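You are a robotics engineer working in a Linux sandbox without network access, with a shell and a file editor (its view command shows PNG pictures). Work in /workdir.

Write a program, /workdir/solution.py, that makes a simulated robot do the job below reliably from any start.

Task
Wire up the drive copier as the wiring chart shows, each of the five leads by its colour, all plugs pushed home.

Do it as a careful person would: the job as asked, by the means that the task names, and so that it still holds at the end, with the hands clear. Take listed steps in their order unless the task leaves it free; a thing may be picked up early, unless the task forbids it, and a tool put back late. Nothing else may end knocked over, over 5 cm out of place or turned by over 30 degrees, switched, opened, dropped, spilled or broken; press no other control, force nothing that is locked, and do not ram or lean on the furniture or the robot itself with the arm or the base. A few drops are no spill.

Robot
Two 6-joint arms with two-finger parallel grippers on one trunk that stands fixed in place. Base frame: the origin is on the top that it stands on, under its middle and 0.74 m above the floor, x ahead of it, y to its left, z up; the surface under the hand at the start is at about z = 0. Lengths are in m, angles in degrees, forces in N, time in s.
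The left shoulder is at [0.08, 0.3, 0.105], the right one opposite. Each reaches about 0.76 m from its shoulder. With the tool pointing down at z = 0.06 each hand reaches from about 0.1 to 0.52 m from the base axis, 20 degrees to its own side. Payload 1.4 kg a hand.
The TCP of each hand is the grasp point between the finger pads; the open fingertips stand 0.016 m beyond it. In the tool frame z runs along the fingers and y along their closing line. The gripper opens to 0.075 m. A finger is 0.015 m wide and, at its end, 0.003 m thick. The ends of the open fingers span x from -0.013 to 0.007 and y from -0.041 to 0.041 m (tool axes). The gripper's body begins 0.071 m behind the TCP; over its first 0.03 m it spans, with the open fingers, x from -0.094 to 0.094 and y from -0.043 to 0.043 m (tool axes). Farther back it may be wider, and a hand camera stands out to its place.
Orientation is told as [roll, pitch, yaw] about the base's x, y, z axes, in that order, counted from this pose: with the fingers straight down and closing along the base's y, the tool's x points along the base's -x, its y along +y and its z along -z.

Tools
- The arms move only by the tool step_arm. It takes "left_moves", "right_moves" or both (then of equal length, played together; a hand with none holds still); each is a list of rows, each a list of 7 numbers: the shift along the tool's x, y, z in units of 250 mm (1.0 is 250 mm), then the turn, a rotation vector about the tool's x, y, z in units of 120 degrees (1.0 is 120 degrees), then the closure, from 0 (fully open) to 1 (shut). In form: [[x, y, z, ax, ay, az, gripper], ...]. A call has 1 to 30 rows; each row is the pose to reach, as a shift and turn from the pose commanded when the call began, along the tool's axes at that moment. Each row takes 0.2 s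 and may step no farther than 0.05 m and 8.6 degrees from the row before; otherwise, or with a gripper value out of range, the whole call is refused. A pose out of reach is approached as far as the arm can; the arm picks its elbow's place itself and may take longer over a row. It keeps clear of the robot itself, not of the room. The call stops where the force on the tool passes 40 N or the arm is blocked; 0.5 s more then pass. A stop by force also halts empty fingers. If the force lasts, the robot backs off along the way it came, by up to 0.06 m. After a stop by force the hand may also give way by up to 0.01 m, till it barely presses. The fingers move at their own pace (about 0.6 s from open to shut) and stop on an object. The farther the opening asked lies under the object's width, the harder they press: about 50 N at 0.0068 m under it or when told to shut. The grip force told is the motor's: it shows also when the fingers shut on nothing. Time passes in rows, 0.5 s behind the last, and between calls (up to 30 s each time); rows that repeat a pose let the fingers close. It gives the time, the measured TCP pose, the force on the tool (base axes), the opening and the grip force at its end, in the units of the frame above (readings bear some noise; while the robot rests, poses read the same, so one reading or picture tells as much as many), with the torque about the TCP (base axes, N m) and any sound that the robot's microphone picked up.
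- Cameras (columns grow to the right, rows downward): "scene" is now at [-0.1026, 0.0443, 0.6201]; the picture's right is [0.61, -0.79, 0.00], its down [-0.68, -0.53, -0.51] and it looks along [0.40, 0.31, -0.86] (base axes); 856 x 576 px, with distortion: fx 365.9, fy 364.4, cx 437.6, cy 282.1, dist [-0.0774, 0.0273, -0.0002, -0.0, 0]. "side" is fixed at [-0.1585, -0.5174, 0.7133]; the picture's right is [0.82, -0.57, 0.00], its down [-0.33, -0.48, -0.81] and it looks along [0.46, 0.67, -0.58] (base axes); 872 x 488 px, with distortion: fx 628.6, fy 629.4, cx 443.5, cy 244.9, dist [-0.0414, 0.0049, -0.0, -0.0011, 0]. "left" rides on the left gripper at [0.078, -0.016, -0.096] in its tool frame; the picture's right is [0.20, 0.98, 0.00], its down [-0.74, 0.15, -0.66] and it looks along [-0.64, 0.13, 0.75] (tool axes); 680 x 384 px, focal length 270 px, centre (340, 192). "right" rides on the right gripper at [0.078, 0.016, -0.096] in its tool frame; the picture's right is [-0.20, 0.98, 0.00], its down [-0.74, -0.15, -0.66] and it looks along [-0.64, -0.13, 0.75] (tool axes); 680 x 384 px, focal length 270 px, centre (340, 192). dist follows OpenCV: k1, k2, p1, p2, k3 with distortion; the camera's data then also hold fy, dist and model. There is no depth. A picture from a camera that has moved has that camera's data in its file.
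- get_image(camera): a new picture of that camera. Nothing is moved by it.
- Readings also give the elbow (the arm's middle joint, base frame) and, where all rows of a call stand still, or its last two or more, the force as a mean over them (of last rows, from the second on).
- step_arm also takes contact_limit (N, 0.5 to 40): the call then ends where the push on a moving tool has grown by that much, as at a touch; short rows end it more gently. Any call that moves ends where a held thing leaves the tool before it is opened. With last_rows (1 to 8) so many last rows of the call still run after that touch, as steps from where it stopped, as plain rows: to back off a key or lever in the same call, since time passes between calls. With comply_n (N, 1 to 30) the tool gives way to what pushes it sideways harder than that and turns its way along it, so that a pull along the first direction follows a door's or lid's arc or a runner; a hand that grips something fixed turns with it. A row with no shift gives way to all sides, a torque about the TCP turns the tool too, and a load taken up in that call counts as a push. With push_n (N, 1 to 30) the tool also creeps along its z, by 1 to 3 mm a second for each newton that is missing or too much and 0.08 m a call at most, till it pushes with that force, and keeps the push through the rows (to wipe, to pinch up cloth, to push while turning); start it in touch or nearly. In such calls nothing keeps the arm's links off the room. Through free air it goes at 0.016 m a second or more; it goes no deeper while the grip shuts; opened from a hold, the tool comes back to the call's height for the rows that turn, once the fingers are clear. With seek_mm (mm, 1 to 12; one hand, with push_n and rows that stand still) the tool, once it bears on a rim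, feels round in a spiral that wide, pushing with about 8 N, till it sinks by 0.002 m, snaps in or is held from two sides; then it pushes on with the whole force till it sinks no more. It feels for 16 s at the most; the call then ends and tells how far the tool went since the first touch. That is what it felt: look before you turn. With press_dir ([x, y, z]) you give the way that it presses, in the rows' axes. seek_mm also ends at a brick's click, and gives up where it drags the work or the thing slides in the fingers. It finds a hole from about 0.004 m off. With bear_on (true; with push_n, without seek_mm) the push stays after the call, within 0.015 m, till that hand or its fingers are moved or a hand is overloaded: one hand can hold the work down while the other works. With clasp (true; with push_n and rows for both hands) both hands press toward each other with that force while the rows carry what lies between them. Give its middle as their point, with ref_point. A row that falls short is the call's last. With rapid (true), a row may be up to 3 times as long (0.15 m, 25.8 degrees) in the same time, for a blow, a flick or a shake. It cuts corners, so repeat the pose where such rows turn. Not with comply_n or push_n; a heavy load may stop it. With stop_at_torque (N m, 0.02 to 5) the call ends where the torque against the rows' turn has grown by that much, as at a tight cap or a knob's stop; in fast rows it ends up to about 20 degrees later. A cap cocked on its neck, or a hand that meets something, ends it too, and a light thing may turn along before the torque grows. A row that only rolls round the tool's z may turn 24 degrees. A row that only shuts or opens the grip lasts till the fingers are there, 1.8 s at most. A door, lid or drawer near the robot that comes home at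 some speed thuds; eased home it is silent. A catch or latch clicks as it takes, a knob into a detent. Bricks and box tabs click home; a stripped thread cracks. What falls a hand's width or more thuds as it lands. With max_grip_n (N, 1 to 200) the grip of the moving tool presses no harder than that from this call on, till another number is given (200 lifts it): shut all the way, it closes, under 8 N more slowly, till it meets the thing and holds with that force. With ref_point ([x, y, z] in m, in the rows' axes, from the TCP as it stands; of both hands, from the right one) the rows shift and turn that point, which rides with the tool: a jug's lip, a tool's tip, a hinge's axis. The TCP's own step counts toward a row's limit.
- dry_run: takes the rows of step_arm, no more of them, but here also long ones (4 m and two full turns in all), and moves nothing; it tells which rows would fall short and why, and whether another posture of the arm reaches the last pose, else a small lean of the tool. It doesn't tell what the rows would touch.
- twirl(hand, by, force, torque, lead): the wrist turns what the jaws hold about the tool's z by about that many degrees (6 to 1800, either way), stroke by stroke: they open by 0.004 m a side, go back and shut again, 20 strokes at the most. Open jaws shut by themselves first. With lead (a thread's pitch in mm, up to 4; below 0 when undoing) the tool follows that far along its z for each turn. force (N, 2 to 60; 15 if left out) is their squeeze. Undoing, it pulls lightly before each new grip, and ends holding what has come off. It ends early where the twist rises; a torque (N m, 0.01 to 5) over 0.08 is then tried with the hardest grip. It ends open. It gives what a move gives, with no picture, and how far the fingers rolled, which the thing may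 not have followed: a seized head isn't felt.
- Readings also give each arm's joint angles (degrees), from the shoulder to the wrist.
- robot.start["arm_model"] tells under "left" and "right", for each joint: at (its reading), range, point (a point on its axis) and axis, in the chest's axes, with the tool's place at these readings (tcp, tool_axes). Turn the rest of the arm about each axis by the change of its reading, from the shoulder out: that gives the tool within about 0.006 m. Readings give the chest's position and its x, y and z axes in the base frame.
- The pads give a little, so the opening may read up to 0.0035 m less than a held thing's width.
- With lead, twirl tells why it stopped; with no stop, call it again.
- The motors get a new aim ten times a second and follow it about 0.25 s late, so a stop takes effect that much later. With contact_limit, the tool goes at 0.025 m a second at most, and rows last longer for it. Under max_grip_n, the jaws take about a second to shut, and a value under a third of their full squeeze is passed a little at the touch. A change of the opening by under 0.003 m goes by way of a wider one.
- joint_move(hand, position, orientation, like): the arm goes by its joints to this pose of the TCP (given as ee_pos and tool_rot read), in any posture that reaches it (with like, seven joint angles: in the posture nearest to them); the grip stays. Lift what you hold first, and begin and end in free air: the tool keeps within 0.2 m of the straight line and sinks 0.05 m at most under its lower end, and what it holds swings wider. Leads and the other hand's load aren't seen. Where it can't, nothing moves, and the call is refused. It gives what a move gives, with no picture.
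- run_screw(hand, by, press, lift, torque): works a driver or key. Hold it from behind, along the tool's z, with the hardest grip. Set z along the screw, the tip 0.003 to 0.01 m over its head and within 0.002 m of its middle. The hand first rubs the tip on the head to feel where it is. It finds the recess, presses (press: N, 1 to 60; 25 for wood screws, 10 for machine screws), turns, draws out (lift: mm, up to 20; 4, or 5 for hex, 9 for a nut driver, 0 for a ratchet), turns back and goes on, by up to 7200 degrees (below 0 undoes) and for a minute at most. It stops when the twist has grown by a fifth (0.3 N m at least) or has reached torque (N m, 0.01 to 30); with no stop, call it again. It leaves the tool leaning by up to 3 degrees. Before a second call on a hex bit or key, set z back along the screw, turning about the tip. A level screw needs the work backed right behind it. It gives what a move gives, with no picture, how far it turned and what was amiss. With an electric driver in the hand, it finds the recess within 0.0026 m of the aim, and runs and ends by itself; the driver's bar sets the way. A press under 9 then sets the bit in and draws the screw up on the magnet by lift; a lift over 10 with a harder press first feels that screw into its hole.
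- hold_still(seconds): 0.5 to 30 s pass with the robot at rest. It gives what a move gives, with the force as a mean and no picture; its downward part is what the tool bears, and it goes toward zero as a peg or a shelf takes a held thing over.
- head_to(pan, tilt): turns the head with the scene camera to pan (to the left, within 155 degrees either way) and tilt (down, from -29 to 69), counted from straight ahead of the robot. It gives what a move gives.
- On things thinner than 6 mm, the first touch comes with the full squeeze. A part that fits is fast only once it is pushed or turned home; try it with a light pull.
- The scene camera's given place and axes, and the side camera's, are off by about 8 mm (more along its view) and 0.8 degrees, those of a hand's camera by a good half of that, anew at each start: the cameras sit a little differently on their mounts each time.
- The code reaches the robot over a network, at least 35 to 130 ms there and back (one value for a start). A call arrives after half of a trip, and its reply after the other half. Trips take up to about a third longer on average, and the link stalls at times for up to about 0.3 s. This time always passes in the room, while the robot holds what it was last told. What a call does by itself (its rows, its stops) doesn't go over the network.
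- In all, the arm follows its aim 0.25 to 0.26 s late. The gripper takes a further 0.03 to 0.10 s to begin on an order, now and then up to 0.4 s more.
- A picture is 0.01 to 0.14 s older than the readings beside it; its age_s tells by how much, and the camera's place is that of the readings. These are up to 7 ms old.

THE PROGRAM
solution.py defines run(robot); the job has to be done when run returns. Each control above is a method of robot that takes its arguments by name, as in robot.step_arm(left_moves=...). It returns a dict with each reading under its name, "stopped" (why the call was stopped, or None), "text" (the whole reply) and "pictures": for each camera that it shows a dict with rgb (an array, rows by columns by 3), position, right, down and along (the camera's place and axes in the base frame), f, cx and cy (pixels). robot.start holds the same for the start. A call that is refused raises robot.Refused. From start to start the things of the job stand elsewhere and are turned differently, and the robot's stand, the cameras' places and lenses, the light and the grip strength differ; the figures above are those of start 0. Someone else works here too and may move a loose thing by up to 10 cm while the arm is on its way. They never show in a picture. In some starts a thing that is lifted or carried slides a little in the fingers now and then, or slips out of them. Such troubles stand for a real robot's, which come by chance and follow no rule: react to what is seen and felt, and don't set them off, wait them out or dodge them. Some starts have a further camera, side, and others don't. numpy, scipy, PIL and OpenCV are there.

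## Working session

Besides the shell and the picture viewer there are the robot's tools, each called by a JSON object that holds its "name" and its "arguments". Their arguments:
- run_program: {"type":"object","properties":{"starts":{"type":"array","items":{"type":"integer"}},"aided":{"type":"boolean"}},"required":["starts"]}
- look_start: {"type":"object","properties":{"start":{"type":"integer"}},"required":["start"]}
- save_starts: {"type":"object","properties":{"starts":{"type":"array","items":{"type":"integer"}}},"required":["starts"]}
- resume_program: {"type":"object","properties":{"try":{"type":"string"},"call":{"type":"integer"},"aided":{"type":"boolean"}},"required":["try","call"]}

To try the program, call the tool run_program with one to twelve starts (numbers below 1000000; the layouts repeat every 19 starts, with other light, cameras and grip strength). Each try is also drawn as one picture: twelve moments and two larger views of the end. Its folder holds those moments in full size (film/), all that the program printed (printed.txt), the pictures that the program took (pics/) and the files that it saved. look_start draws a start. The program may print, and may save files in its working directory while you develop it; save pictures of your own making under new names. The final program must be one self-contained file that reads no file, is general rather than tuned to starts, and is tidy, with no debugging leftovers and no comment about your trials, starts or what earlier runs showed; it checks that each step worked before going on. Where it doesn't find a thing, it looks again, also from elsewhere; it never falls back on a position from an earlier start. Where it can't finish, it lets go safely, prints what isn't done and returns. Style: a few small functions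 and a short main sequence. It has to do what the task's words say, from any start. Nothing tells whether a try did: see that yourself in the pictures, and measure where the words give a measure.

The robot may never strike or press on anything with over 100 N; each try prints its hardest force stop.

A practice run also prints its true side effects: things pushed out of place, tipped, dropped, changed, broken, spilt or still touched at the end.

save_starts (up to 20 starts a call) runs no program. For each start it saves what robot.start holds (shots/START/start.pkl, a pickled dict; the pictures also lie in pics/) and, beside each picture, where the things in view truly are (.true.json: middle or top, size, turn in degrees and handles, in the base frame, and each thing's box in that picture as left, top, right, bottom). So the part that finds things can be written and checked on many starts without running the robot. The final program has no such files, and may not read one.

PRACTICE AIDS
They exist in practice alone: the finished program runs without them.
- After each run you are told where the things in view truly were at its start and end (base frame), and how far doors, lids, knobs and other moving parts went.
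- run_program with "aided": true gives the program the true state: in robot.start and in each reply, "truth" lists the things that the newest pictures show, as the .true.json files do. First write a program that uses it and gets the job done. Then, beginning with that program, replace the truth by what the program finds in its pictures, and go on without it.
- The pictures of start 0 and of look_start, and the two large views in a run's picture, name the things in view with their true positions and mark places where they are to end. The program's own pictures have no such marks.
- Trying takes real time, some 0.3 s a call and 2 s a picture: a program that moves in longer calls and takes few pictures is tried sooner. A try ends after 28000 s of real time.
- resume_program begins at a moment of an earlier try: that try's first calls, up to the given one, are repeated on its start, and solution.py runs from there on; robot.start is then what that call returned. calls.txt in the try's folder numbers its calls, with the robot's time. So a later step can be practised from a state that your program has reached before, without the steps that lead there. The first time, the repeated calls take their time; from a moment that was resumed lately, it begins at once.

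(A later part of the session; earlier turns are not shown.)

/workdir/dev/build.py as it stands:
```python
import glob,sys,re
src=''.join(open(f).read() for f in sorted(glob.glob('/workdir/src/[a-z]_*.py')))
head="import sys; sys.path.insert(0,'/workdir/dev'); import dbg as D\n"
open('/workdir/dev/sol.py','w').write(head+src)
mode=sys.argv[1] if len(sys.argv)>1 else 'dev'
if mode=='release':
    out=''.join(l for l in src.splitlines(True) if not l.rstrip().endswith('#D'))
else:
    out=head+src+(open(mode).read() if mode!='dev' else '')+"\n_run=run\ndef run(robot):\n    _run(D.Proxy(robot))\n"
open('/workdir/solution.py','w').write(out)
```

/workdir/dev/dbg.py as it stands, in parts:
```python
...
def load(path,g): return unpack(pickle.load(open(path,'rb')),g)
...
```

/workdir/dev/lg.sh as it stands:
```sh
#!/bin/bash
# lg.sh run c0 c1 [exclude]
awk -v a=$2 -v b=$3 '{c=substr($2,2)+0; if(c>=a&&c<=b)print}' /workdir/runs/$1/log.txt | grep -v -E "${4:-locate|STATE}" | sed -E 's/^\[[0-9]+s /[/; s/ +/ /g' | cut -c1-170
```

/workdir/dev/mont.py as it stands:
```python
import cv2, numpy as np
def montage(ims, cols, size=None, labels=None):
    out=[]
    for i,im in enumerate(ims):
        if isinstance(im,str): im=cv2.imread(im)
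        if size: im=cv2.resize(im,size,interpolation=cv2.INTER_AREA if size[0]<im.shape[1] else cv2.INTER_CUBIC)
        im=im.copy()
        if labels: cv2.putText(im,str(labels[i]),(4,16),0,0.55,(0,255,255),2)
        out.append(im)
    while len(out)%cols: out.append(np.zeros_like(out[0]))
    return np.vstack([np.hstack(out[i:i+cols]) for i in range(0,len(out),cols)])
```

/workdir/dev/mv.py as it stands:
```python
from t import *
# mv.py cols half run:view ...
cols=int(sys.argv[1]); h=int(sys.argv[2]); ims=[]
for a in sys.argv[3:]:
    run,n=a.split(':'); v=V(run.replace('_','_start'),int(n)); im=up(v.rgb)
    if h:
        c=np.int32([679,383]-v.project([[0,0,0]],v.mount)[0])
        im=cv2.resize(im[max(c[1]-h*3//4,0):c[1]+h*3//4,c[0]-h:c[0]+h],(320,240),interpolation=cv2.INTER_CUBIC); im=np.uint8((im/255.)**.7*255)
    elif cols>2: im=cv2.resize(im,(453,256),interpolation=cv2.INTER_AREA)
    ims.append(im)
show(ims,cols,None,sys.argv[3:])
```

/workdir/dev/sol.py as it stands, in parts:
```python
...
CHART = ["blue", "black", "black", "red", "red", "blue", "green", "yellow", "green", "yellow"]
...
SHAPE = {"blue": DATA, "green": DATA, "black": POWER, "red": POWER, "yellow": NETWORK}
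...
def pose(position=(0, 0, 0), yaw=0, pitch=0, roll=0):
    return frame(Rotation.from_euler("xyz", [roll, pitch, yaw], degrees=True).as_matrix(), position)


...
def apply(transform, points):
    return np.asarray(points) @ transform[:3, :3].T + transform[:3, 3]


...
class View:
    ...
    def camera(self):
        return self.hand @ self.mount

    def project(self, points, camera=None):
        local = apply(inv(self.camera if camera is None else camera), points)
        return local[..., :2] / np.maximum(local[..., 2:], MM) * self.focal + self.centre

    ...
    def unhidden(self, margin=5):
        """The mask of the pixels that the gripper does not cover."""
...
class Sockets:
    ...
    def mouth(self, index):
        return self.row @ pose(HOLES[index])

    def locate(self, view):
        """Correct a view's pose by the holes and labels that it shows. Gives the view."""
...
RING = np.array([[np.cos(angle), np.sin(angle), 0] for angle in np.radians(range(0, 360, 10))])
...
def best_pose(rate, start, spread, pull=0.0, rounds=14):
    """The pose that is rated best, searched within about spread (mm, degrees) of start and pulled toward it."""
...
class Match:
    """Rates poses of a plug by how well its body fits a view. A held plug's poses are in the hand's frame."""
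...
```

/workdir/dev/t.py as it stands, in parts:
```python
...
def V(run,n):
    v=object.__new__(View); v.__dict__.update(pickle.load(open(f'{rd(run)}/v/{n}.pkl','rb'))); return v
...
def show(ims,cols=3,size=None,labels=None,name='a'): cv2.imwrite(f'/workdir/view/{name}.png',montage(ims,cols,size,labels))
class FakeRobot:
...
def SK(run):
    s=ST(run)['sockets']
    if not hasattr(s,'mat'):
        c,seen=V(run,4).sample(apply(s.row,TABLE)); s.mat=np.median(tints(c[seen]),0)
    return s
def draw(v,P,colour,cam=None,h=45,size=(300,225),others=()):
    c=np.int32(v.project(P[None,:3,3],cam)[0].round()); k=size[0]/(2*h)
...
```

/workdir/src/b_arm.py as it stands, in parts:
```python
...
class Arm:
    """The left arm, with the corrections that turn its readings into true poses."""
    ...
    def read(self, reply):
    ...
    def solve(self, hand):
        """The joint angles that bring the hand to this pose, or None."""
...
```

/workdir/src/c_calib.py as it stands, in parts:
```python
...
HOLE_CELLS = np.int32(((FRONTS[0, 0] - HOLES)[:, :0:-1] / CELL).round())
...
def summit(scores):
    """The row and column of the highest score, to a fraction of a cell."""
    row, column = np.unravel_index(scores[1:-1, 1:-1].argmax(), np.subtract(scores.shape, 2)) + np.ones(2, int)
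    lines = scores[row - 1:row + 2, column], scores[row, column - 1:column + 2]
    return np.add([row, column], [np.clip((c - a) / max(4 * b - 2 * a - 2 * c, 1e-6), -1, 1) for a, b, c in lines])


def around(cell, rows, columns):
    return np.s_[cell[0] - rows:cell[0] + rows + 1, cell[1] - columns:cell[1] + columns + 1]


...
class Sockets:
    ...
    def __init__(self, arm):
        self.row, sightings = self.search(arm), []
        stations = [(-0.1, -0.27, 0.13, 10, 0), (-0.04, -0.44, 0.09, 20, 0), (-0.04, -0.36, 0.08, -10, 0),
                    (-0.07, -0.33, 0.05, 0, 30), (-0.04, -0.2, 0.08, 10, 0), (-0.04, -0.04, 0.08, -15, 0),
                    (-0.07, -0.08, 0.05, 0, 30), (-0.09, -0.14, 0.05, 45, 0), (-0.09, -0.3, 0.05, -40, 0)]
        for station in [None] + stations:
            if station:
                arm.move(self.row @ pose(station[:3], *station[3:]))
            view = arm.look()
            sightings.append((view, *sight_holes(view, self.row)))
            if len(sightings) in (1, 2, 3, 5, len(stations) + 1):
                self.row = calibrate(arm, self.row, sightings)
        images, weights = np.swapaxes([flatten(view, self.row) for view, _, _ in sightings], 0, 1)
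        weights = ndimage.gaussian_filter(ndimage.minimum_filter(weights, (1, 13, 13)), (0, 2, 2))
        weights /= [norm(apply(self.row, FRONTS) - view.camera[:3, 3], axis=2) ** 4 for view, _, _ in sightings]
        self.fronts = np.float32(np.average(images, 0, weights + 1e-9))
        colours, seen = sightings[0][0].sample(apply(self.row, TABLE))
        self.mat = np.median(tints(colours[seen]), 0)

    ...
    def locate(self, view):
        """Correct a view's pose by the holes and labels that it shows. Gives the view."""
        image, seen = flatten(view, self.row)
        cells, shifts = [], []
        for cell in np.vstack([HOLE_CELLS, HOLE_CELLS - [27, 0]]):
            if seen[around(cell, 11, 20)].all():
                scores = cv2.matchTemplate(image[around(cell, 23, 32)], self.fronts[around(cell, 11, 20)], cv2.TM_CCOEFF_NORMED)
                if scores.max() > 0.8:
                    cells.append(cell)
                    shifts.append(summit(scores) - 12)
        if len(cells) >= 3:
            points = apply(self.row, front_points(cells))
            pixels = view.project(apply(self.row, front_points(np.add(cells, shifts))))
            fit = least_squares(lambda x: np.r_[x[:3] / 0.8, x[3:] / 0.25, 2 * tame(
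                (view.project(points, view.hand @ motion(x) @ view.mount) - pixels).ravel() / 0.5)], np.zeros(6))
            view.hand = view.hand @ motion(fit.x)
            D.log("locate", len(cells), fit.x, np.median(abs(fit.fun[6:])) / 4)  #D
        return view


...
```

View /workdir/view/a.png

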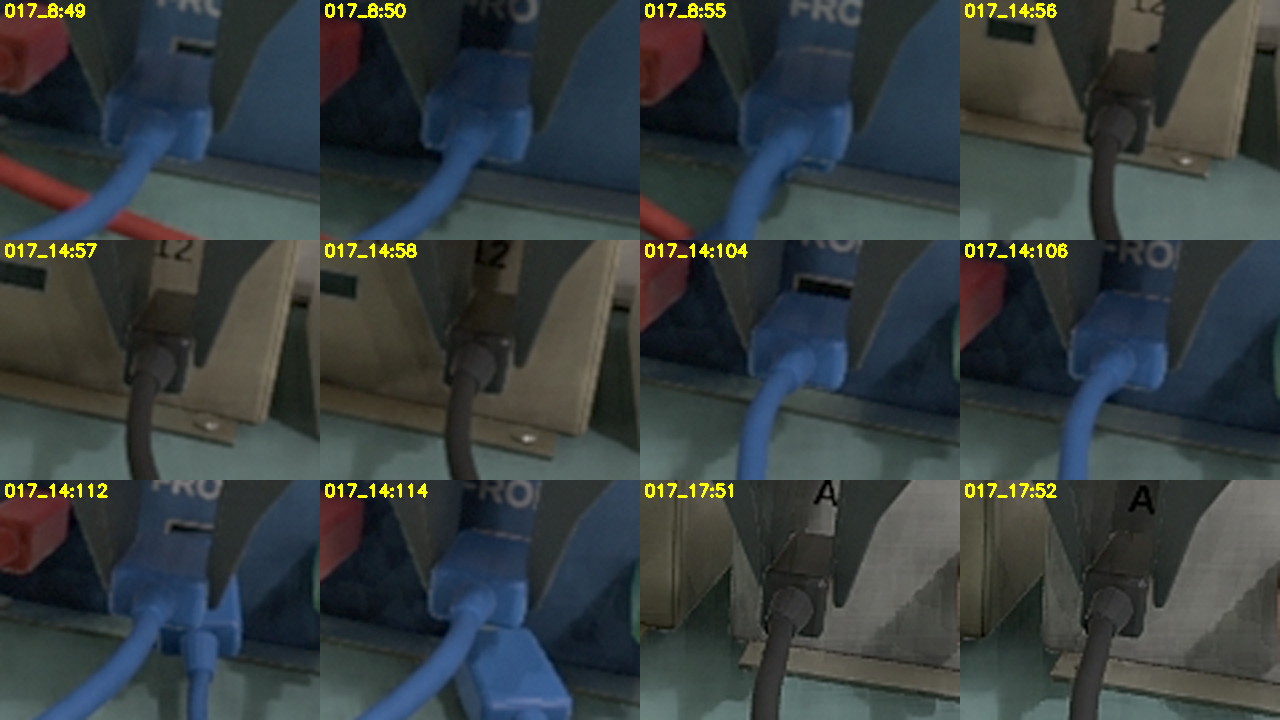

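```bash
cd /workdir && (dev/lg.sh 017_start5 366 383; echo; dev/lg.sh 017_start11 305 340; dev/lg.sh 017_start11 386 400 ) | grep -v -E "grasp|spot" | sed 's/(385,397[^)]*)//' ; dev/lg.sh 017_start0 278 296; dev/lg.sh 017_start14 230 247; cd dev; python3 mv.py 3 0 017_11:86 017_11:88 017_11:101 017_0:85 017_0:86 017_0:87 017_14:75 017_14:76 017_14:77
```

```text
[c370 v108] at [ 0.09 0.42 1.97 -0.07 -0.1 0.08] (104,533,5|-11,90,h10) 
[c372 v108] gripped -1.1
[c374 v109] held [-0.54 0.11 3.87 -2.06 -0.51 0.12] 0.8222 (357,620,31|-87,91,h11) 
[c375 v109] approach [0.73 0.55 0.64] [ 0. -0.28 -0.32]
[c377 v110] held [-0.44 0.19 3.68 -0.98 0.03 0.16] 0.7914 (376,620,29|-88,91,h12) 
[c377 v110] pressed [ 6.61 -1.28 4.89] seen [ 5.77 1.1 2.76 0.34 -1.02 -0.86]
[c379 v111] held [-1.72 0.22 3.93 -0.92 0.39 -0.21] 0.7869 (376,620,29|-88,90,h12) 
[c379 v111] pushed 18 False [4.62 0.93 3.1 ] seen [ 4.02 1.86 3.85 0.01 0.45 -0.07]
[c381 v112] held [-1.51 0.23 3.92 -0.29 0.42 -0.19] 0.7685 (376,621,28|-87,90,h11) 
[c381 v112] pushed 23 False [4.6 1.92 2.73] seen [2.99 2.56 1.78 0.61 0.78 0.05]
[c383 v113] held [-0.44 0.17 3.68 -0.55 -0.07 0.18] 0.7736 (376,621,29|-87,90,h11) 
[c383 v113] pushed 28 False [4.22 2.22 2.15] seen [3.94 3.02 1.58 0.24 0.55 0.56]
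[c383 v113] TROUBLE the plug does not go home

[c310 v87] at [ 1.44 -0.26 -0.01 -0.1 -0.32 -0.26] (174,544,5|-40,90,h10) 
[c312 v87] gripped -1.4
[c314 v88] held [-1. 0.09 2.03 -1.55 -0.09 0.19] 0.8206 (364,618,27|-88,91,h11) 
[c315 v88] approach [ 1.33 -0.15 1.36] [ 0. 0.07 -0.68]
[c317 v89] held [-0.98 0.04 1.98 1.62 0.05 -0.12] 0.7341 (379,618,26|-88,91,h12) 
[c317 v89] pressed [ 5.78 -1.57 3.13] seen [ 5.79 -1.74 3.02 2.35 -0.95 -0.74]
[c319 v89] approach [1.73 0.46 1.64] [ 0. -0.16 -1.5 ]
[c321 v90] held [-0.45 0.13 1.96 0.75 1.01 0.16] 0.7465 (362,613,17|-88,90,h11) 
[c322 v90] approach [ 1.47 -0.72 -0.39] [ 0. 0.2 -1.31]
[c324 v91] held [-1.22 0.01 2.05 1.2 -0.39 -0.06] 0.7495 (378,618,26|-88,91,h11) 
[c324 v91] pressed [ 5.94 -1.9 2.95] seen [ 5.15 -2.1 3.57 0.84 -1.99 -0.74]
[c326 v91] approach [1.72 0.89 0.95] [ 0. -0.24 -1.78]
[c328 v92] held [-1.29 0.04 2.06 1.24 -0.17 -0.17] 0.7328 (379,618,26|-89,91,h11) 
[c328 v92] pressed [ 6.26 -1.43 2.58] seen [ 5.41 -1.65 3.12 0.91 -1.66 -0.86]
[c330 v93] held [-0.69 0.2 2.04 0.35 0.5 0.01] 0.8098 (368,619,24|-89,91,h12) 
[c331 v93] approach [1.58 1.69 1.2 ] [ 0. -1.09 -2.38]
[c333 v93] approach [ 1.43 -0.06 -0.48] [ 0. -1.06 -2.15]
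[c335 v94] held [-1.13 0.04 2.09 -0.28 -1.03 -0.06] 0.7438 (379,618,26|-89,91,h12) 
[c335 v94] pressed [ 6.11 -1.38 3.05] seen [ 5.64 -1.57 3.71 -0.21 -2.33 -0.67]
[c337 v95] held [-0.47 0.04 2.04 -0.51 0.87 0.2 ] 0.7685 (363,617,20|-88,90,h11) 
[c338 v95] approach [ 0.85 -1.76 -1.56] [ 0. -0.18 -1.37]
[c340 v95] approach [ 0.95 -1.07 -1.33] [ 0. 0.36 -0.7 ]
[c389 v105] at [ 0.58 0.26 -0.5 0.11 -0.06 -0.04] (273,493,5|-86,90,h10) 
[c391 v105] gripped -1.0
[c393 v106] held [-1.1 0.08 0.53 -1.7 -1.45 0.13] 0.7957 (361,618,25|-88,90,h11) 
[c394 v106] approach [ 0.18 -0.94 -1.69] [0. 0.47 0.85]
[c396 v106] approach [-0.08 0.81 -0.63] [0. 0.07 1.16]
[c398 v107] held [-1.88 -0.03 0.53 -1.11 -1.24 -0.04] 0.8112 (376,619,24|-88,89,h12) 
[c398 v107] pressed [ 3.17 -1.23 1.46] seen [ 2.39 -1.39 1.39 -0.32 -0.92 -0.67]
[c400 v108] held [-1.28 0.06 1.01 -1.91 -2.49 0.02] 0.7894 (364,616,23|-89,90,h11) 
[c278 v84] held [ 0.4 0.12 1.27 0.45 -0.46 -0.25] 0.5379 (385,581,26|-90,91,h13) (178,277,6|159,90,h12)
[c278 v84] pushed 18 True [11.57 0.24 -0.82] seen [13.18 -0.18 -1.23 0.9 -0.95 -0.74]
[c280 v84] ========= 2 black [0.29 0.51 0.49 0.51 0.43 0.43] [ 0.02 -0.02 -0.37 0.07 -0.07 -0. ]
[c282 v85] spot black [(1.3, 79.0, 211.0, 4), (1.41, 396.0, 183.0, -178), (1.45, 397.0, 230.0, 143)]
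[c284 v86] spot black []
[c286 v87] spot black [(1.4, 389.0, 266.0, -172), (1.63, 408.0, 605.0, -1), (1.51, 400.0, 226.0, 149)]
[c288 v88] spot black []
[c290 v89] spot black [(1.5, 402.0, 609.0, 0)]
[c292 v90] spot black []
[c294 v91] spot black [(1.4, 393.0, 596.0, -172)]
[c296 v92] spot black [(1.59, 398.0, 593.0, -1)]
[c296 v92] TROUBLE no loose black plug is in sight
[c231 v74] ========= 2 black [0.33 0.43 0.51 0.47 0.38 0.31] [-0.06 -0.02 -0.14 -0.01 -0.01 0.04]
[c233 v75] spot black [(1.48, 394.0, 183.0, -177)]
[c235 v76] spot black []
[c237 v77] spot black [(1.34, 395.0, 179.0, -179), (1.52, 407.0, 606.0, -2), (1.32, 392.0, 262.0, -142)]
[c239 v78] spot black []
[c241 v79] spot black [(1.52, 400.0, 609.0, 0)]
[c243 v80] spot black [(1.31, 395.0, 258.0, -180)]
[c245 v81] spot black [(1.37, 395.0, 595.0, -177)]
[c247 v82] spot black [(1.76, 395.0, 592.0, 0)]
[c247 v82] TROUBLE no loose black plug is in sight
```

View /workdir/view/a.png

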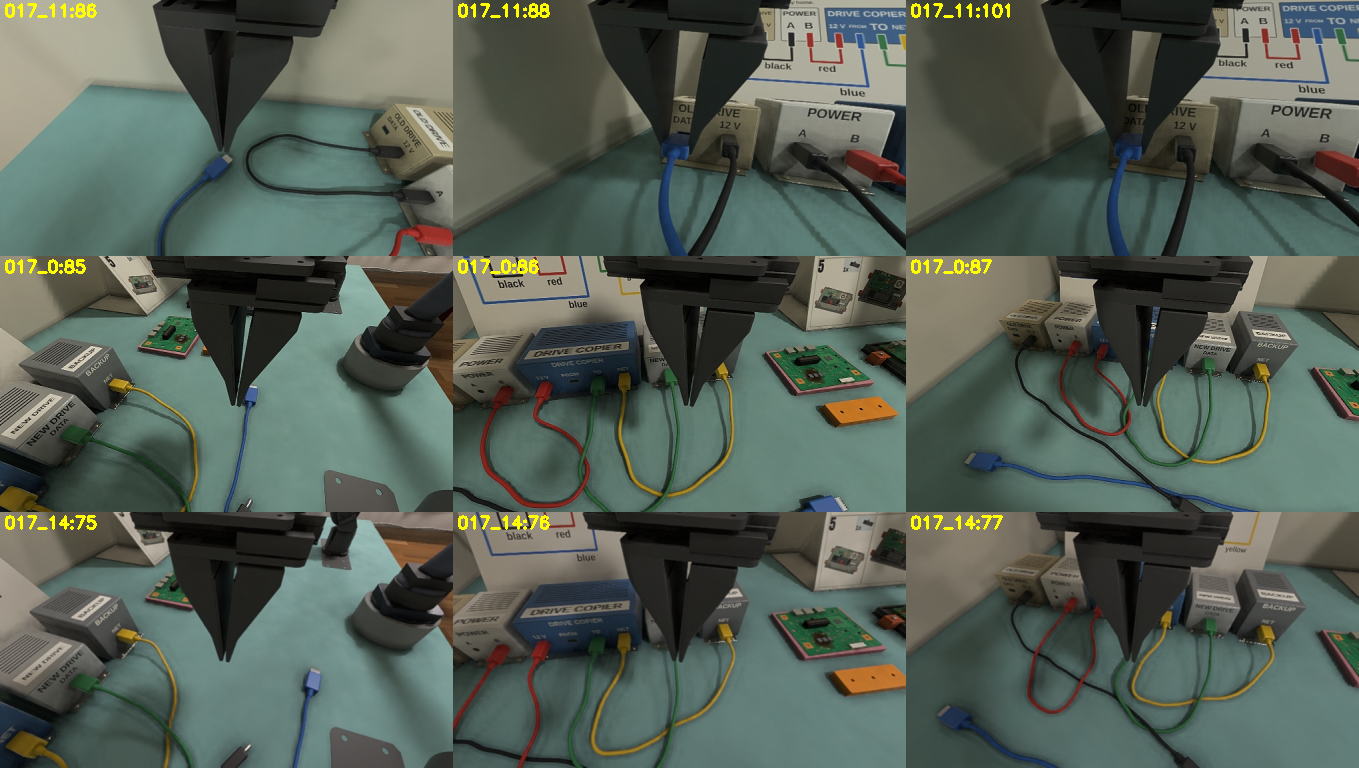

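```bash
cd /workdir/dev && cat > e12.py <<'E'
from t import *
ims=[]
for r in ('017_start11','017_start8','017_start14'):
    S=SK(r); f=S.fronts
    g=np.float32(np.log(f+10))
    m=np.zeros(f.shape,np.uint8); m[20:100,60:1040]=1
    pts=cv2.goodFeaturesToTrack(g,90,.03,14,mask=m,blockSize=13)[:,0]
    im=cv2.cvtColor(np.uint8((f/255)**.7*255),cv2.COLOR_GRAY2BGR); ims.append(im.copy())
    for p in pts: cv2.circle(im,tuple(np.int32(p)),2,(0,0,255),-1)
    print(len(pts)); ims.append(im)
show([ims[0],ims[1],ims[3],ims[5]],1)
E
python3 e12.py
```

```text
53
53
53
```

View /workdir/view/a.png

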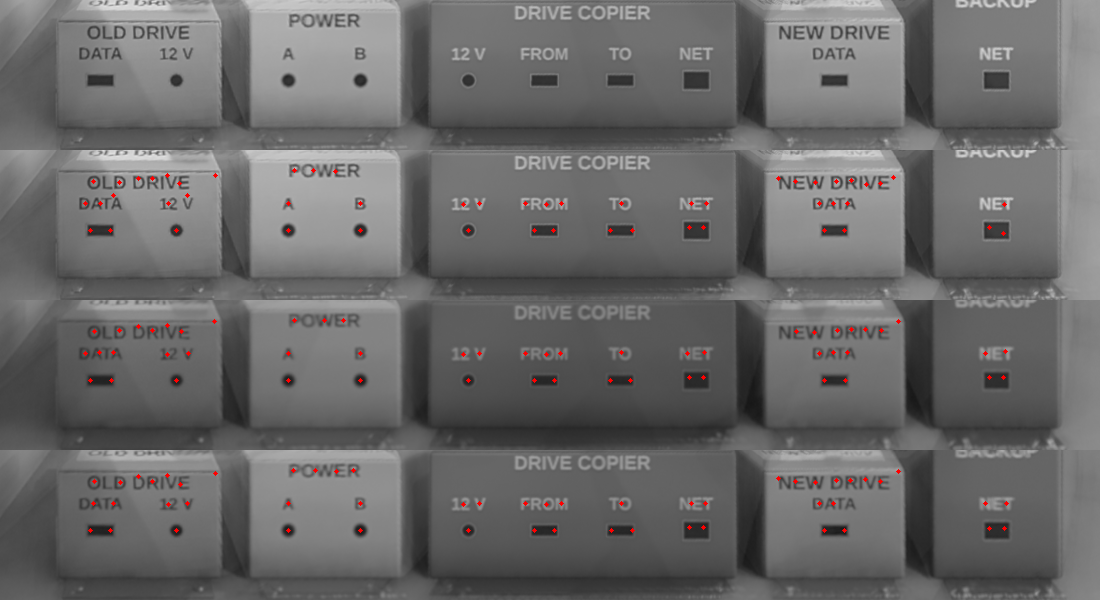

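```bash
cd /workdir && python3 - <<'E'
p='src/c_calib.py'; s=open(p).read()
s=s.replace('''        colours, seen = sightings[0][0]''','''        lettering = np.zeros(self.fronts.shape, np.uint8)
        lettering[20:100, 60:-60] = 1
        corners = cv2.goodFeaturesToTrack(np.log(self.fronts + 10), 70, 0.03, 14, mask=lettering, blockSize=13)
        self.landmarks = np.int32(corners[:, 0, ::-1])
        colours, seen = sightings[0][0]''')
s=s.replace('''        for cell in np.vstack([HOLE_CELLS, HOLE_CELLS - [27, 0]]):
            if seen[around(cell, 11, 20)].all():
                scores = cv2.matchTemplate(image[around(cell, 23, 32)], self.fronts[around(cell, 11, 20)], cv2.TM_CCOEFF_NORMED)
''','''        for cell in self.landmarks:
            if seen[around(cell, 9, 12)].all():
                scores = cv2.matchTemplate(image[around(cell, 19, 22)], self.fronts[around(cell, 9, 12)], cv2.TM_CCOEFF_NORMED)
''').replace("shifts.append(summit(scores) - 12)","shifts.append(summit(scores) - 10)").replace("if len(cells) >= 3:","if len(cells) >= 4:")
open(p,'w').write(s)
p='dev/t.py'; s=open(p).read()
s=s.replace("    return s\ndef draw","""    if not hasattr(s,'landmarks'):
        m=np.zeros(s.fronts.shape,np.uint8); m[20:100,60:-60]=1
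        s.landmarks=np.int32(cv2.goodFeaturesToTrack(np.log(s.fronts+10),70,.03,14,mask=m,blockSize=13)[:,0,::-1])
    return s
def draw""")
open(p,'w').write(s)
E
python3 dev/build.py dev; cd dev; cat > e13.py <<'E'
from t import *
arm=Arm(FakeRobot(0)); v=V('017_start0',85); un=v.unhidden()
X,Y=np.meshgrid(np.arange(.06,.375,.015),np.arange(.0,.685,.015)); P=np.c_[X.ravel(),Y.ravel(),0*X.ravel()+.006]
P=P[(P[:,0]>.115)|(abs(P[:,1]-.3)>.12)]
def cover(l):
    v.hand=pose([l[0],l[1],.11],l[2],35)
    px=np.float32(v.project(P[:,None]+RING[::3]*.024))
    return (cv2.remap(un,px,None,0).min(1)>0)&(norm(P-v.camera[:3,3],axis=1)<.36)
C=[(x,y,yaw) for x in (.17,.2,.23,.26,.29) for y in np.arange(.14,.55,.04).round(2) for yaw in range(-120,121,20) if np.hypot(x-.06,y-.3)>=.168 and arm.solve(pose([x,y,.11],yaw,35)) is not None and abs(arm.solve(pose([x,y,.11],yaw,35))[5])<100]
M=np.array([cover(l) for l in C]); n=np.zeros(len(P)); 
main=(P[:,0]>.1)&(P[:,1]>.06)
best=None; rng=np.random.default_rng(0)
for t in range(30):
    S=list(rng.choice(len(C),4))
    for it in range(12):
        i=it%4; o=M[S[:i]+S[i+1:]].any(0); S[i]=int(((M&~o)*(.3+main)).sum(1).argmax())
    sc=(M[S].any(0)*(.3+main)).sum()
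    if best is None or sc>best[0]: best=(sc,list(S))
S=best[1]
for k in range(9):
    if k>=4: S.append(int((M*(.25**n)).sum(1).argmax()))
    n+=M[S[k]]; print(C[S[k]],(n>0).mean().round(3),(n>1).mean().round(3),(n[main]>0).mean().round(3),arm.solve(pose([*C[S[k]][:2],.11],C[S[k]][2],35)).round())
E
python3 e13.py
```

```text
(0.26, np.float64(0.46), 120) 0.275 0.0 0.312 [-49.  -1. 105.  76.  90.  71.]
(0.2, np.float64(0.18), -60) 0.542 0.0 0.556 [ 45.  -9. 112.  76.  90. -15.]
(0.2, np.float64(0.46), 20) 0.764 0.109 0.811 [-43.  -3. 107.  76.  90. -23.]
(0.17, np.float64(0.14), 20) 0.957 0.202 0.982 [ 42. -13. 116.  77.  90.  62.]
(0.17, np.float64(0.46), 40) 0.981 0.427 0.993 [-52.  -6. 110.  76.  90. -12.]
(0.2, np.float64(0.18), -80) 0.998 0.621 0.999 [ 49. -10. 114.  77.  90. -31.]
(0.17, np.float64(0.46), -20) 0.999 0.815 1.0 [-42. -13. 116.  77.  90. -62.]
(0.23, np.float64(0.18), -20) 0.999 0.903 1.0 [ 32.  -3. 107.  76.  90.  12.]
(0.26, np.float64(0.5), 100) 0.999 0.959 1.0 [-53.   9.  94.  76.  90.  47.]
```

```bash
cd /workdir/dev && cat > e14.py <<'E'
from t import *
import re
os.environ['QUIET']='1'
cases=[]
for run in sorted(sum((glob.glob(f'/workdir/runs/{p}') for p in sys.argv[1:]),[])):
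    S=SK(run); vs=[]; st=None; 
    for l in open(run+'/log.txt'):
        m=re.match(r'\[\d+s c(\d+) v(-?\d+)\] (\S+) ?(.*)',l)
        if not m: continue
        c,n,k,r=m.groups()
        if k=='STATE': st=c; vs=[]; snap=False
        if k=='!!' and 'snap' in r: snap=True
        if k=='held':
            vs.append(int(n))
            if snap:
                s=D.load(f'{run}/state{st}.pkl',vars(sol)); snap=False
                if 'index' not in s: continue
                i=s['index']; col=CHART[i]
                v=S.locate(V(run,vs[-1])); tip=apply(inv(v.hand)@S.mouth(i),[SHAPE[col][1,0],0,0])
                cases.append(dict(run=run[14:],i=i,col=col,held=s['held'],tip=tip,views=[V(run,k) for k in (vs[0],vs[-2],vs[-1])],mat=S.mat))
pickle.dump(cases,open('/tmp/cases.pkl','wb')); print(len(cases))
E
python3 e14.py '016*' '017*'; cat > e15.py <<'E'
from t import *
cases=pickle.load(open('/tmp/cases.pkl','rb'))
def err(c,H):
    v=c['views'][0]; e=apply(H,[SHAPE[c['col']][0,0]/2+SHAPE[c['col']][1,0],0,0])-c['tip']; return e*1e3
def fit(c,spread,pull,log=False,k=0):
    M=Match(c['views'][k],c['col'],c['mat'],True)
    if log: M.rgb=np.float32(90*np.log(M.rgb+12))
    return best_pose(M.fine,c['held'],spread,pull=pull)
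var={'prior':lambda c:c['held'],'old':lambda c:fit(c,[2,.3,1.5,3,2,.5],.004),'fx':lambda c:fit(c,[0,.3,1.5,3,2,0],.004),'fxlog':lambda c:fit(c,[0,.3,1.5,3,2,0],.004,True),'fxlog1':lambda c:fit(c,[0,.3,1.5,3,1,0],.004,True),'fxlog0':lambda c:fit(c,[0,.3,1.5,3,0,0],.004,True),'fxlog1k1':lambda c:fit(c,[0,.3,1.5,3,1,0],.004,True,1)}
for n,f in var.items():
    E=np.array([err(c,f(c)) for c in cases]); print(n,'mean',E.mean(0),'sd',E.std(0),'max',abs(E).max(0),' z:',*['%s %.2f±%.2f'%(col[:3],E[k,2].mean(),E[k,2].std()) for col in SHAPE for k in [np.array([c['col']==col for c in cases])]])
    if n=='prior': print('   x:',*['%s %.2f±%.2f'%(col[:3],E[k,0].mean(),E[k,0].std()) for col in SHAPE for k in [np.array([c['col']==col for c in cases])]])
E
python3 e15.py
```

```text
52
prior mean [-0.28 -0.07 -0.4 ] sd [2.47 0.18 1.12] max [10.74  0.52  3.25]  z: blu -0.90±1.11 gre -0.52±1.08 bla -1.67±1.04 red -0.01±0.58 yel 0.28±0.77
   x: blu 0.22±0.34 gre 0.10±1.74 bla 2.59±1.57 red -0.41±1.18 yel -2.45±2.69
old mean [-0.22  0.01  0.51] sd [1.35 0.21 0.52] max [3.93 0.52 1.64]  z: blu 0.65±0.47 gre 0.55±0.50 bla -0.11±0.45 red 0.39±0.29 yel 0.95±0.29
fx mean [-0.29 -0.11  0.57] sd [2.47 0.27 0.85] max [10.82  0.68  3.68]  z: blu 0.43±0.34 gre 0.35±0.56 bla -0.36±0.57 red 0.40±0.33 yel 1.54±0.73
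fxlog mean [-0.29 -0.12  0.47] sd [2.47 0.26 0.92] max [10.83  0.71  3.73]  z: blu 0.32±0.43 gre 0.26±0.53 bla -0.55±0.49 red 0.21±0.47 yel 1.61±0.68
fxlog1 mean [-0.28 -0.12  0.51] sd [2.47 0.26 0.89] max [10.74  0.68  2.55]  z: blu 0.52±0.46 gre 0.37±0.67 bla -0.65±0.58 red 0.34±0.49 yel 1.50±0.45
fxlog0 mean [-0.28 -0.1   0.57] sd [2.47 0.25 0.97] max [10.73  0.75  2.71]  z: blu 0.61±0.56 gre 0.48±0.81 bla -0.67±0.79 red 0.48±0.55 yel 1.51±0.58
fxlog1k1 mean [-0.28 -0.07  0.21] sd [2.47 0.32 0.77] max [10.74  0.94  2.51]  z: blu 0.12±0.39 gre 0.17±0.58 bla -0.78±0.51 red 0.17±0.42 yel 0.95±0.62
```

```bash
cd /workdir/dev && cat > e16.py <<'E'
exec(open('e15.py').read().split('var=')[0])
for i in range(10):
    print(i,CHART[i][:3],*['%s:%.1f/%.1f'%(c['run'].split('start')[1],err(c,c['held'])[0],err(c,fit(c,[2,.3,1.5,3,2,.5],.004))[0]) for c in cases if c['i']==i])
ims=[]
for c in [c for c in cases if c['i'] in (1,9)][:12]:
    v=c['views'][0]; ims.append(draw(v,c['held'],c['col'],v.mount,h=36,others=[fit(c,[2,.3,1.5,3,2,.5],.004)]))
show(ims,4,None,[c['run'] for c in cases if c['i'] in (1,9)][:12])
E
python3 e16.py; grep -h -A7 "=== 9" ../runs/017_start{17,5,0}/log.txt | grep -E "spot|grasp|at " | cut -c1-150
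```

```text
0 blu 2:-0.4/-0.3 5:0.3/-0.4
1 bla 0:3.6/3.3 11:2.9/2.1 14:1.1/1.1 17:3.2/-0.4 5:5.6/3.9
2 bla 2:-0.1/-0.6 11:1.2/0.9 17:2.7/0.6 5:3.1/1.4
3 red 2:-1.9/-0.9 0:0.9/-0.5 11:2.0/-0.8 14:-0.6/-1.1 17:-1.0/-0.8 5:-1.9/-1.2 8:-0.8/-0.4
4 red 2:-0.4/0.5 0:-1.7/-0.5 11:1.0/1.1 14:-0.7/-0.2 17:0.1/-0.5 5:0.8/1.2 8:-1.6/-1.4
5 blu 2:0.5/0.5 11:0.4/-1.4 5:0.4/-1.2
6 gre 2:-1.3/-3.2 0:-2.2/-2.9 11:0.2/-0.7 14:-0.7/-0.3 5:4.3/1.7
7 yel 2:-3.7/-0.2 0:-1.6/-0.3 11:-3.1/-0.6 14:-3.7/-0.7 17:-1.7/-0.5 5:-2.3/0.9 8:-2.6/-0.9
8 gre 2:0.2/0.6 0:1.6/0.3 11:-0.0/0.0 14:0.1/0.5 5:-1.3/-1.8
9 yel 2:0.5/-0.4 0:-0.7/-1.6 11:-2.2/-0.7 14:-0.3/-0.6 17:-10.7/-2.7 5:-3.0/-2.4 8:0.8/1.0
[80s c60 v23] spot yellow [(2.4, 374.0, 156.0, -86), (2.05, 404.0, 328.0, -1), (1.61, 340.0, 336.0, -23)]
[80s c61 v23] grasp 0 0 20
[83s c63 v24] spot yellow [(2.37, 374.0, 157.0, -85)]
[83s c64 v24] grasp 0 0 20
[76s c58 v23] spot yellow [(2.49, 369.0, 155.0, -71)]
[76s c59 v23] grasp 0 0 0
[78s c61 v24] spot yellow [(2.46, 368.0, 156.0, -73)]
[78s c62 v24] grasp 0 0 0
[81s c63 v24] at [1.01 0.08 0.29 0.14 0.12 0.17] (388,321,26|-90,91,h14) (369,151,7|-162,90,h13)
[136s c103 v36] spot yellow [(2.3, 361.0, 126.0, -31)]
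[136s c104 v36] grasp 0 0 0
[139s c106 v37] spot yellow [(2.5, 360.0, 126.0, -30)]
[139s c107 v37] grasp 0 0 0
```

View /workdir/view/a.png

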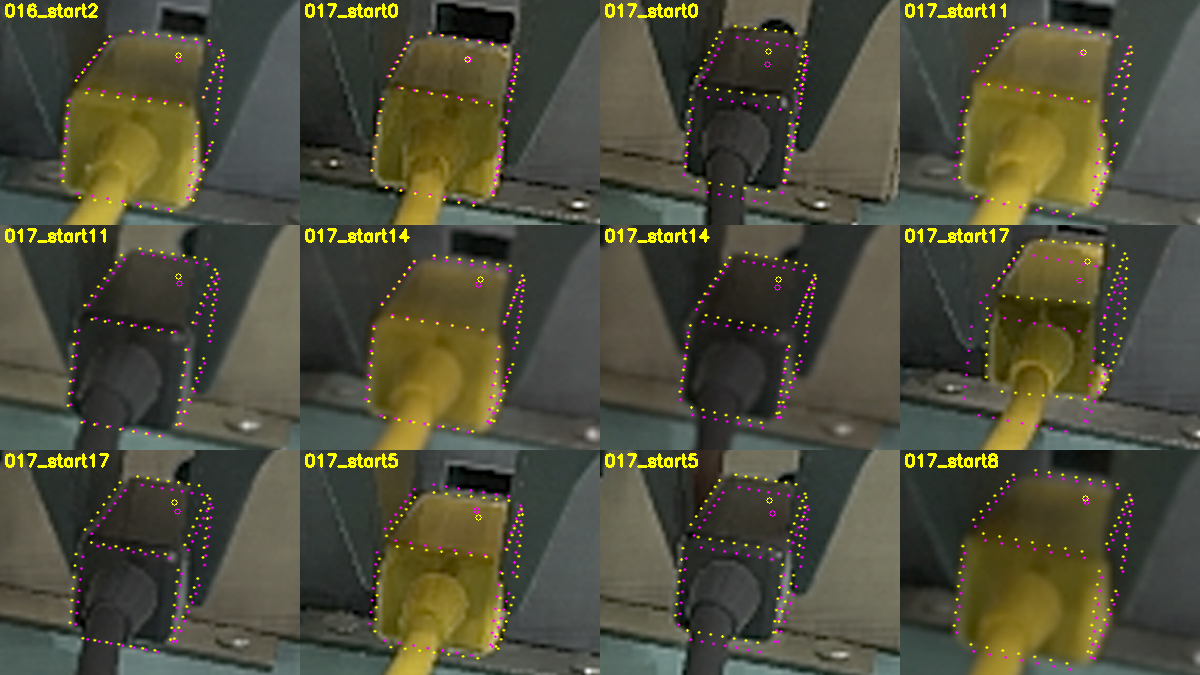

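```bash
cd /workdir && grep -h inspect runs/017_start{5,11,14}/log.txt | sed -E 's/^\[[0-9]+s c[0-9]+ /[/; s/ +/ /g'; cd dev; python3 mv.py 5 70 017_11:13{8,9} 017_11:14{0,1,2,3,4,5,6,7}
```

```text
[v119] inspect 0 [ 0.14 -0.26 -0.13 3.71 0.42 0.5 ] [0.63 1. 0.11 1. ]
[v120] inspect 1 [-1.05 -0.14 -0.02 3.54 -1.18 0.31] [0.64 0.99 0.19 1. ]
[v121] inspect 2 [-1.46 0.04 0.02 4.55 -1.25 1.26] [0.67 0.98 0.62 0.92]
[v122] inspect 3 [-0.78 -0.32 0.02 0.05 -0.77 1.02] [0.68 1. 0.1 1. ]
[v123] inspect 4 [-1.31 -0.46 0.11 0.01 -0.51 0.39] [0.72 1. 0.1 1. ]
[v124] inspect 5 [-0.4 -0. 0.1 -1.27 0.64 -0.24] [0.7 1. 0.8 0.99]
[v125] inspect 6 [-1.36 -0.04 0.04 0.48 -0.82 -0.23] [0.68 1. 0.11 1. ]
[v126] inspect 7 [-1.5 -0.08 0.17 0.09 0.76 0.3 ] [0.81 1. 0.1 1. ]
[v127] inspect 8 [-1.55 -0.14 0.09 -0.78 -2.48 -0.59] [0.62 1. 0.11 1. ]
[v128] inspect 9 [-0.66 0.59 0.21 0.2 0.51 -1.23] [0.83 1. 0.1 1. ]
[v138] inspect 0 [-0.28 0.05 -0.01 -1.89 0.3 2.56] [0.35 0. 0. 0.83]
[v139] inspect 1 [-0.17 0.16 -0.09 3.85 -0.65 0.43] [0.6 0.99 0.24 0.97]
[v140] inspect 2 [-0.32 0.22 0.06 5.3 -0.64 1.05] [0.65 1. 0.68 0.85]
[v141] inspect 3 [-4.09 -0.04 -0.03 -8.17 1.35 1.62] [0.61 1. 0.09 0.67]
[v142] inspect 4 [-0.77 -0.34 0.06 -1.03 -0.87 -0.22] [0.7 1. 0.1 1. ]
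[v143] inspect 5 [-0.81 -0.07 0.1 -0.52 0.18 -0.56] [0.67 1. 0.86 1. ]
[v144] inspect 6 [-0.63 0.03 0.12 1.44 0.3 -0.93] [0.64 1. 0.11 0.99]
[v145] inspect 7 [-0.73 -0.15 0.08 -0.28 0.19 0.59] [0.78 1. 0.09 1. ]
[v146] inspect 8 [-0.91 -0.29 0.18 -0.57 -0.38 0.14] [0.56 1. 0.11 1. ]
[v147] inspect 9 [-0.95 -0.19 0.2 -1.41 -0.13 0.47] [0.78 1. 0.1 1. ]
[v147] inspect 0 [-1.23 -0.15 -0.13 1.39 1.81 -0.06] [0.34 0. 0. 0. ]
[v148] inspect 1 [-1.22 0.01 -0.03 3.17 -1.46 1.2 ] [0.55 1. 0.23 0.82]
[v149] inspect 2 [ -3.9 -0.36 -0.09 -44.92 0.33 1. ] [0.24 0.85 0.4 0. ]
[v150] inspect 3 [-0.91 -0.26 0.03 0.93 -0.36 1.17] [0.62 1. 0.11 1. ]
[v151] inspect 4 [-0.79 -0.41 0. -0.7 -1.19 0.26] [0.65 1. 0.11 1. ]
[v152] inspect 5 [-6.23 -0.07 0.16 -0.47 -1.07 0.12] [0.59 1. 0.88 1. ]
[v153] inspect 6 [-0.49 0.08 0.08 1.61 0.28 -1.69] [0.56 1. 0.12 1. ]
[v154] inspect 7 [-1.36 -0.04 0.15 -0.91 -0.07 0.59] [0.73 1. 0.09 1. ]
[v155] inspect 8 [-1.56 -0.24 0.14 -1.17 -0.79 0.98] [0.52 1. 0.12 1. ]
[v156] inspect 9 [-1.3 -0.06 0.17 -1.42 -0.3 0.21] [0.75 1. 0.1 1. ]
```

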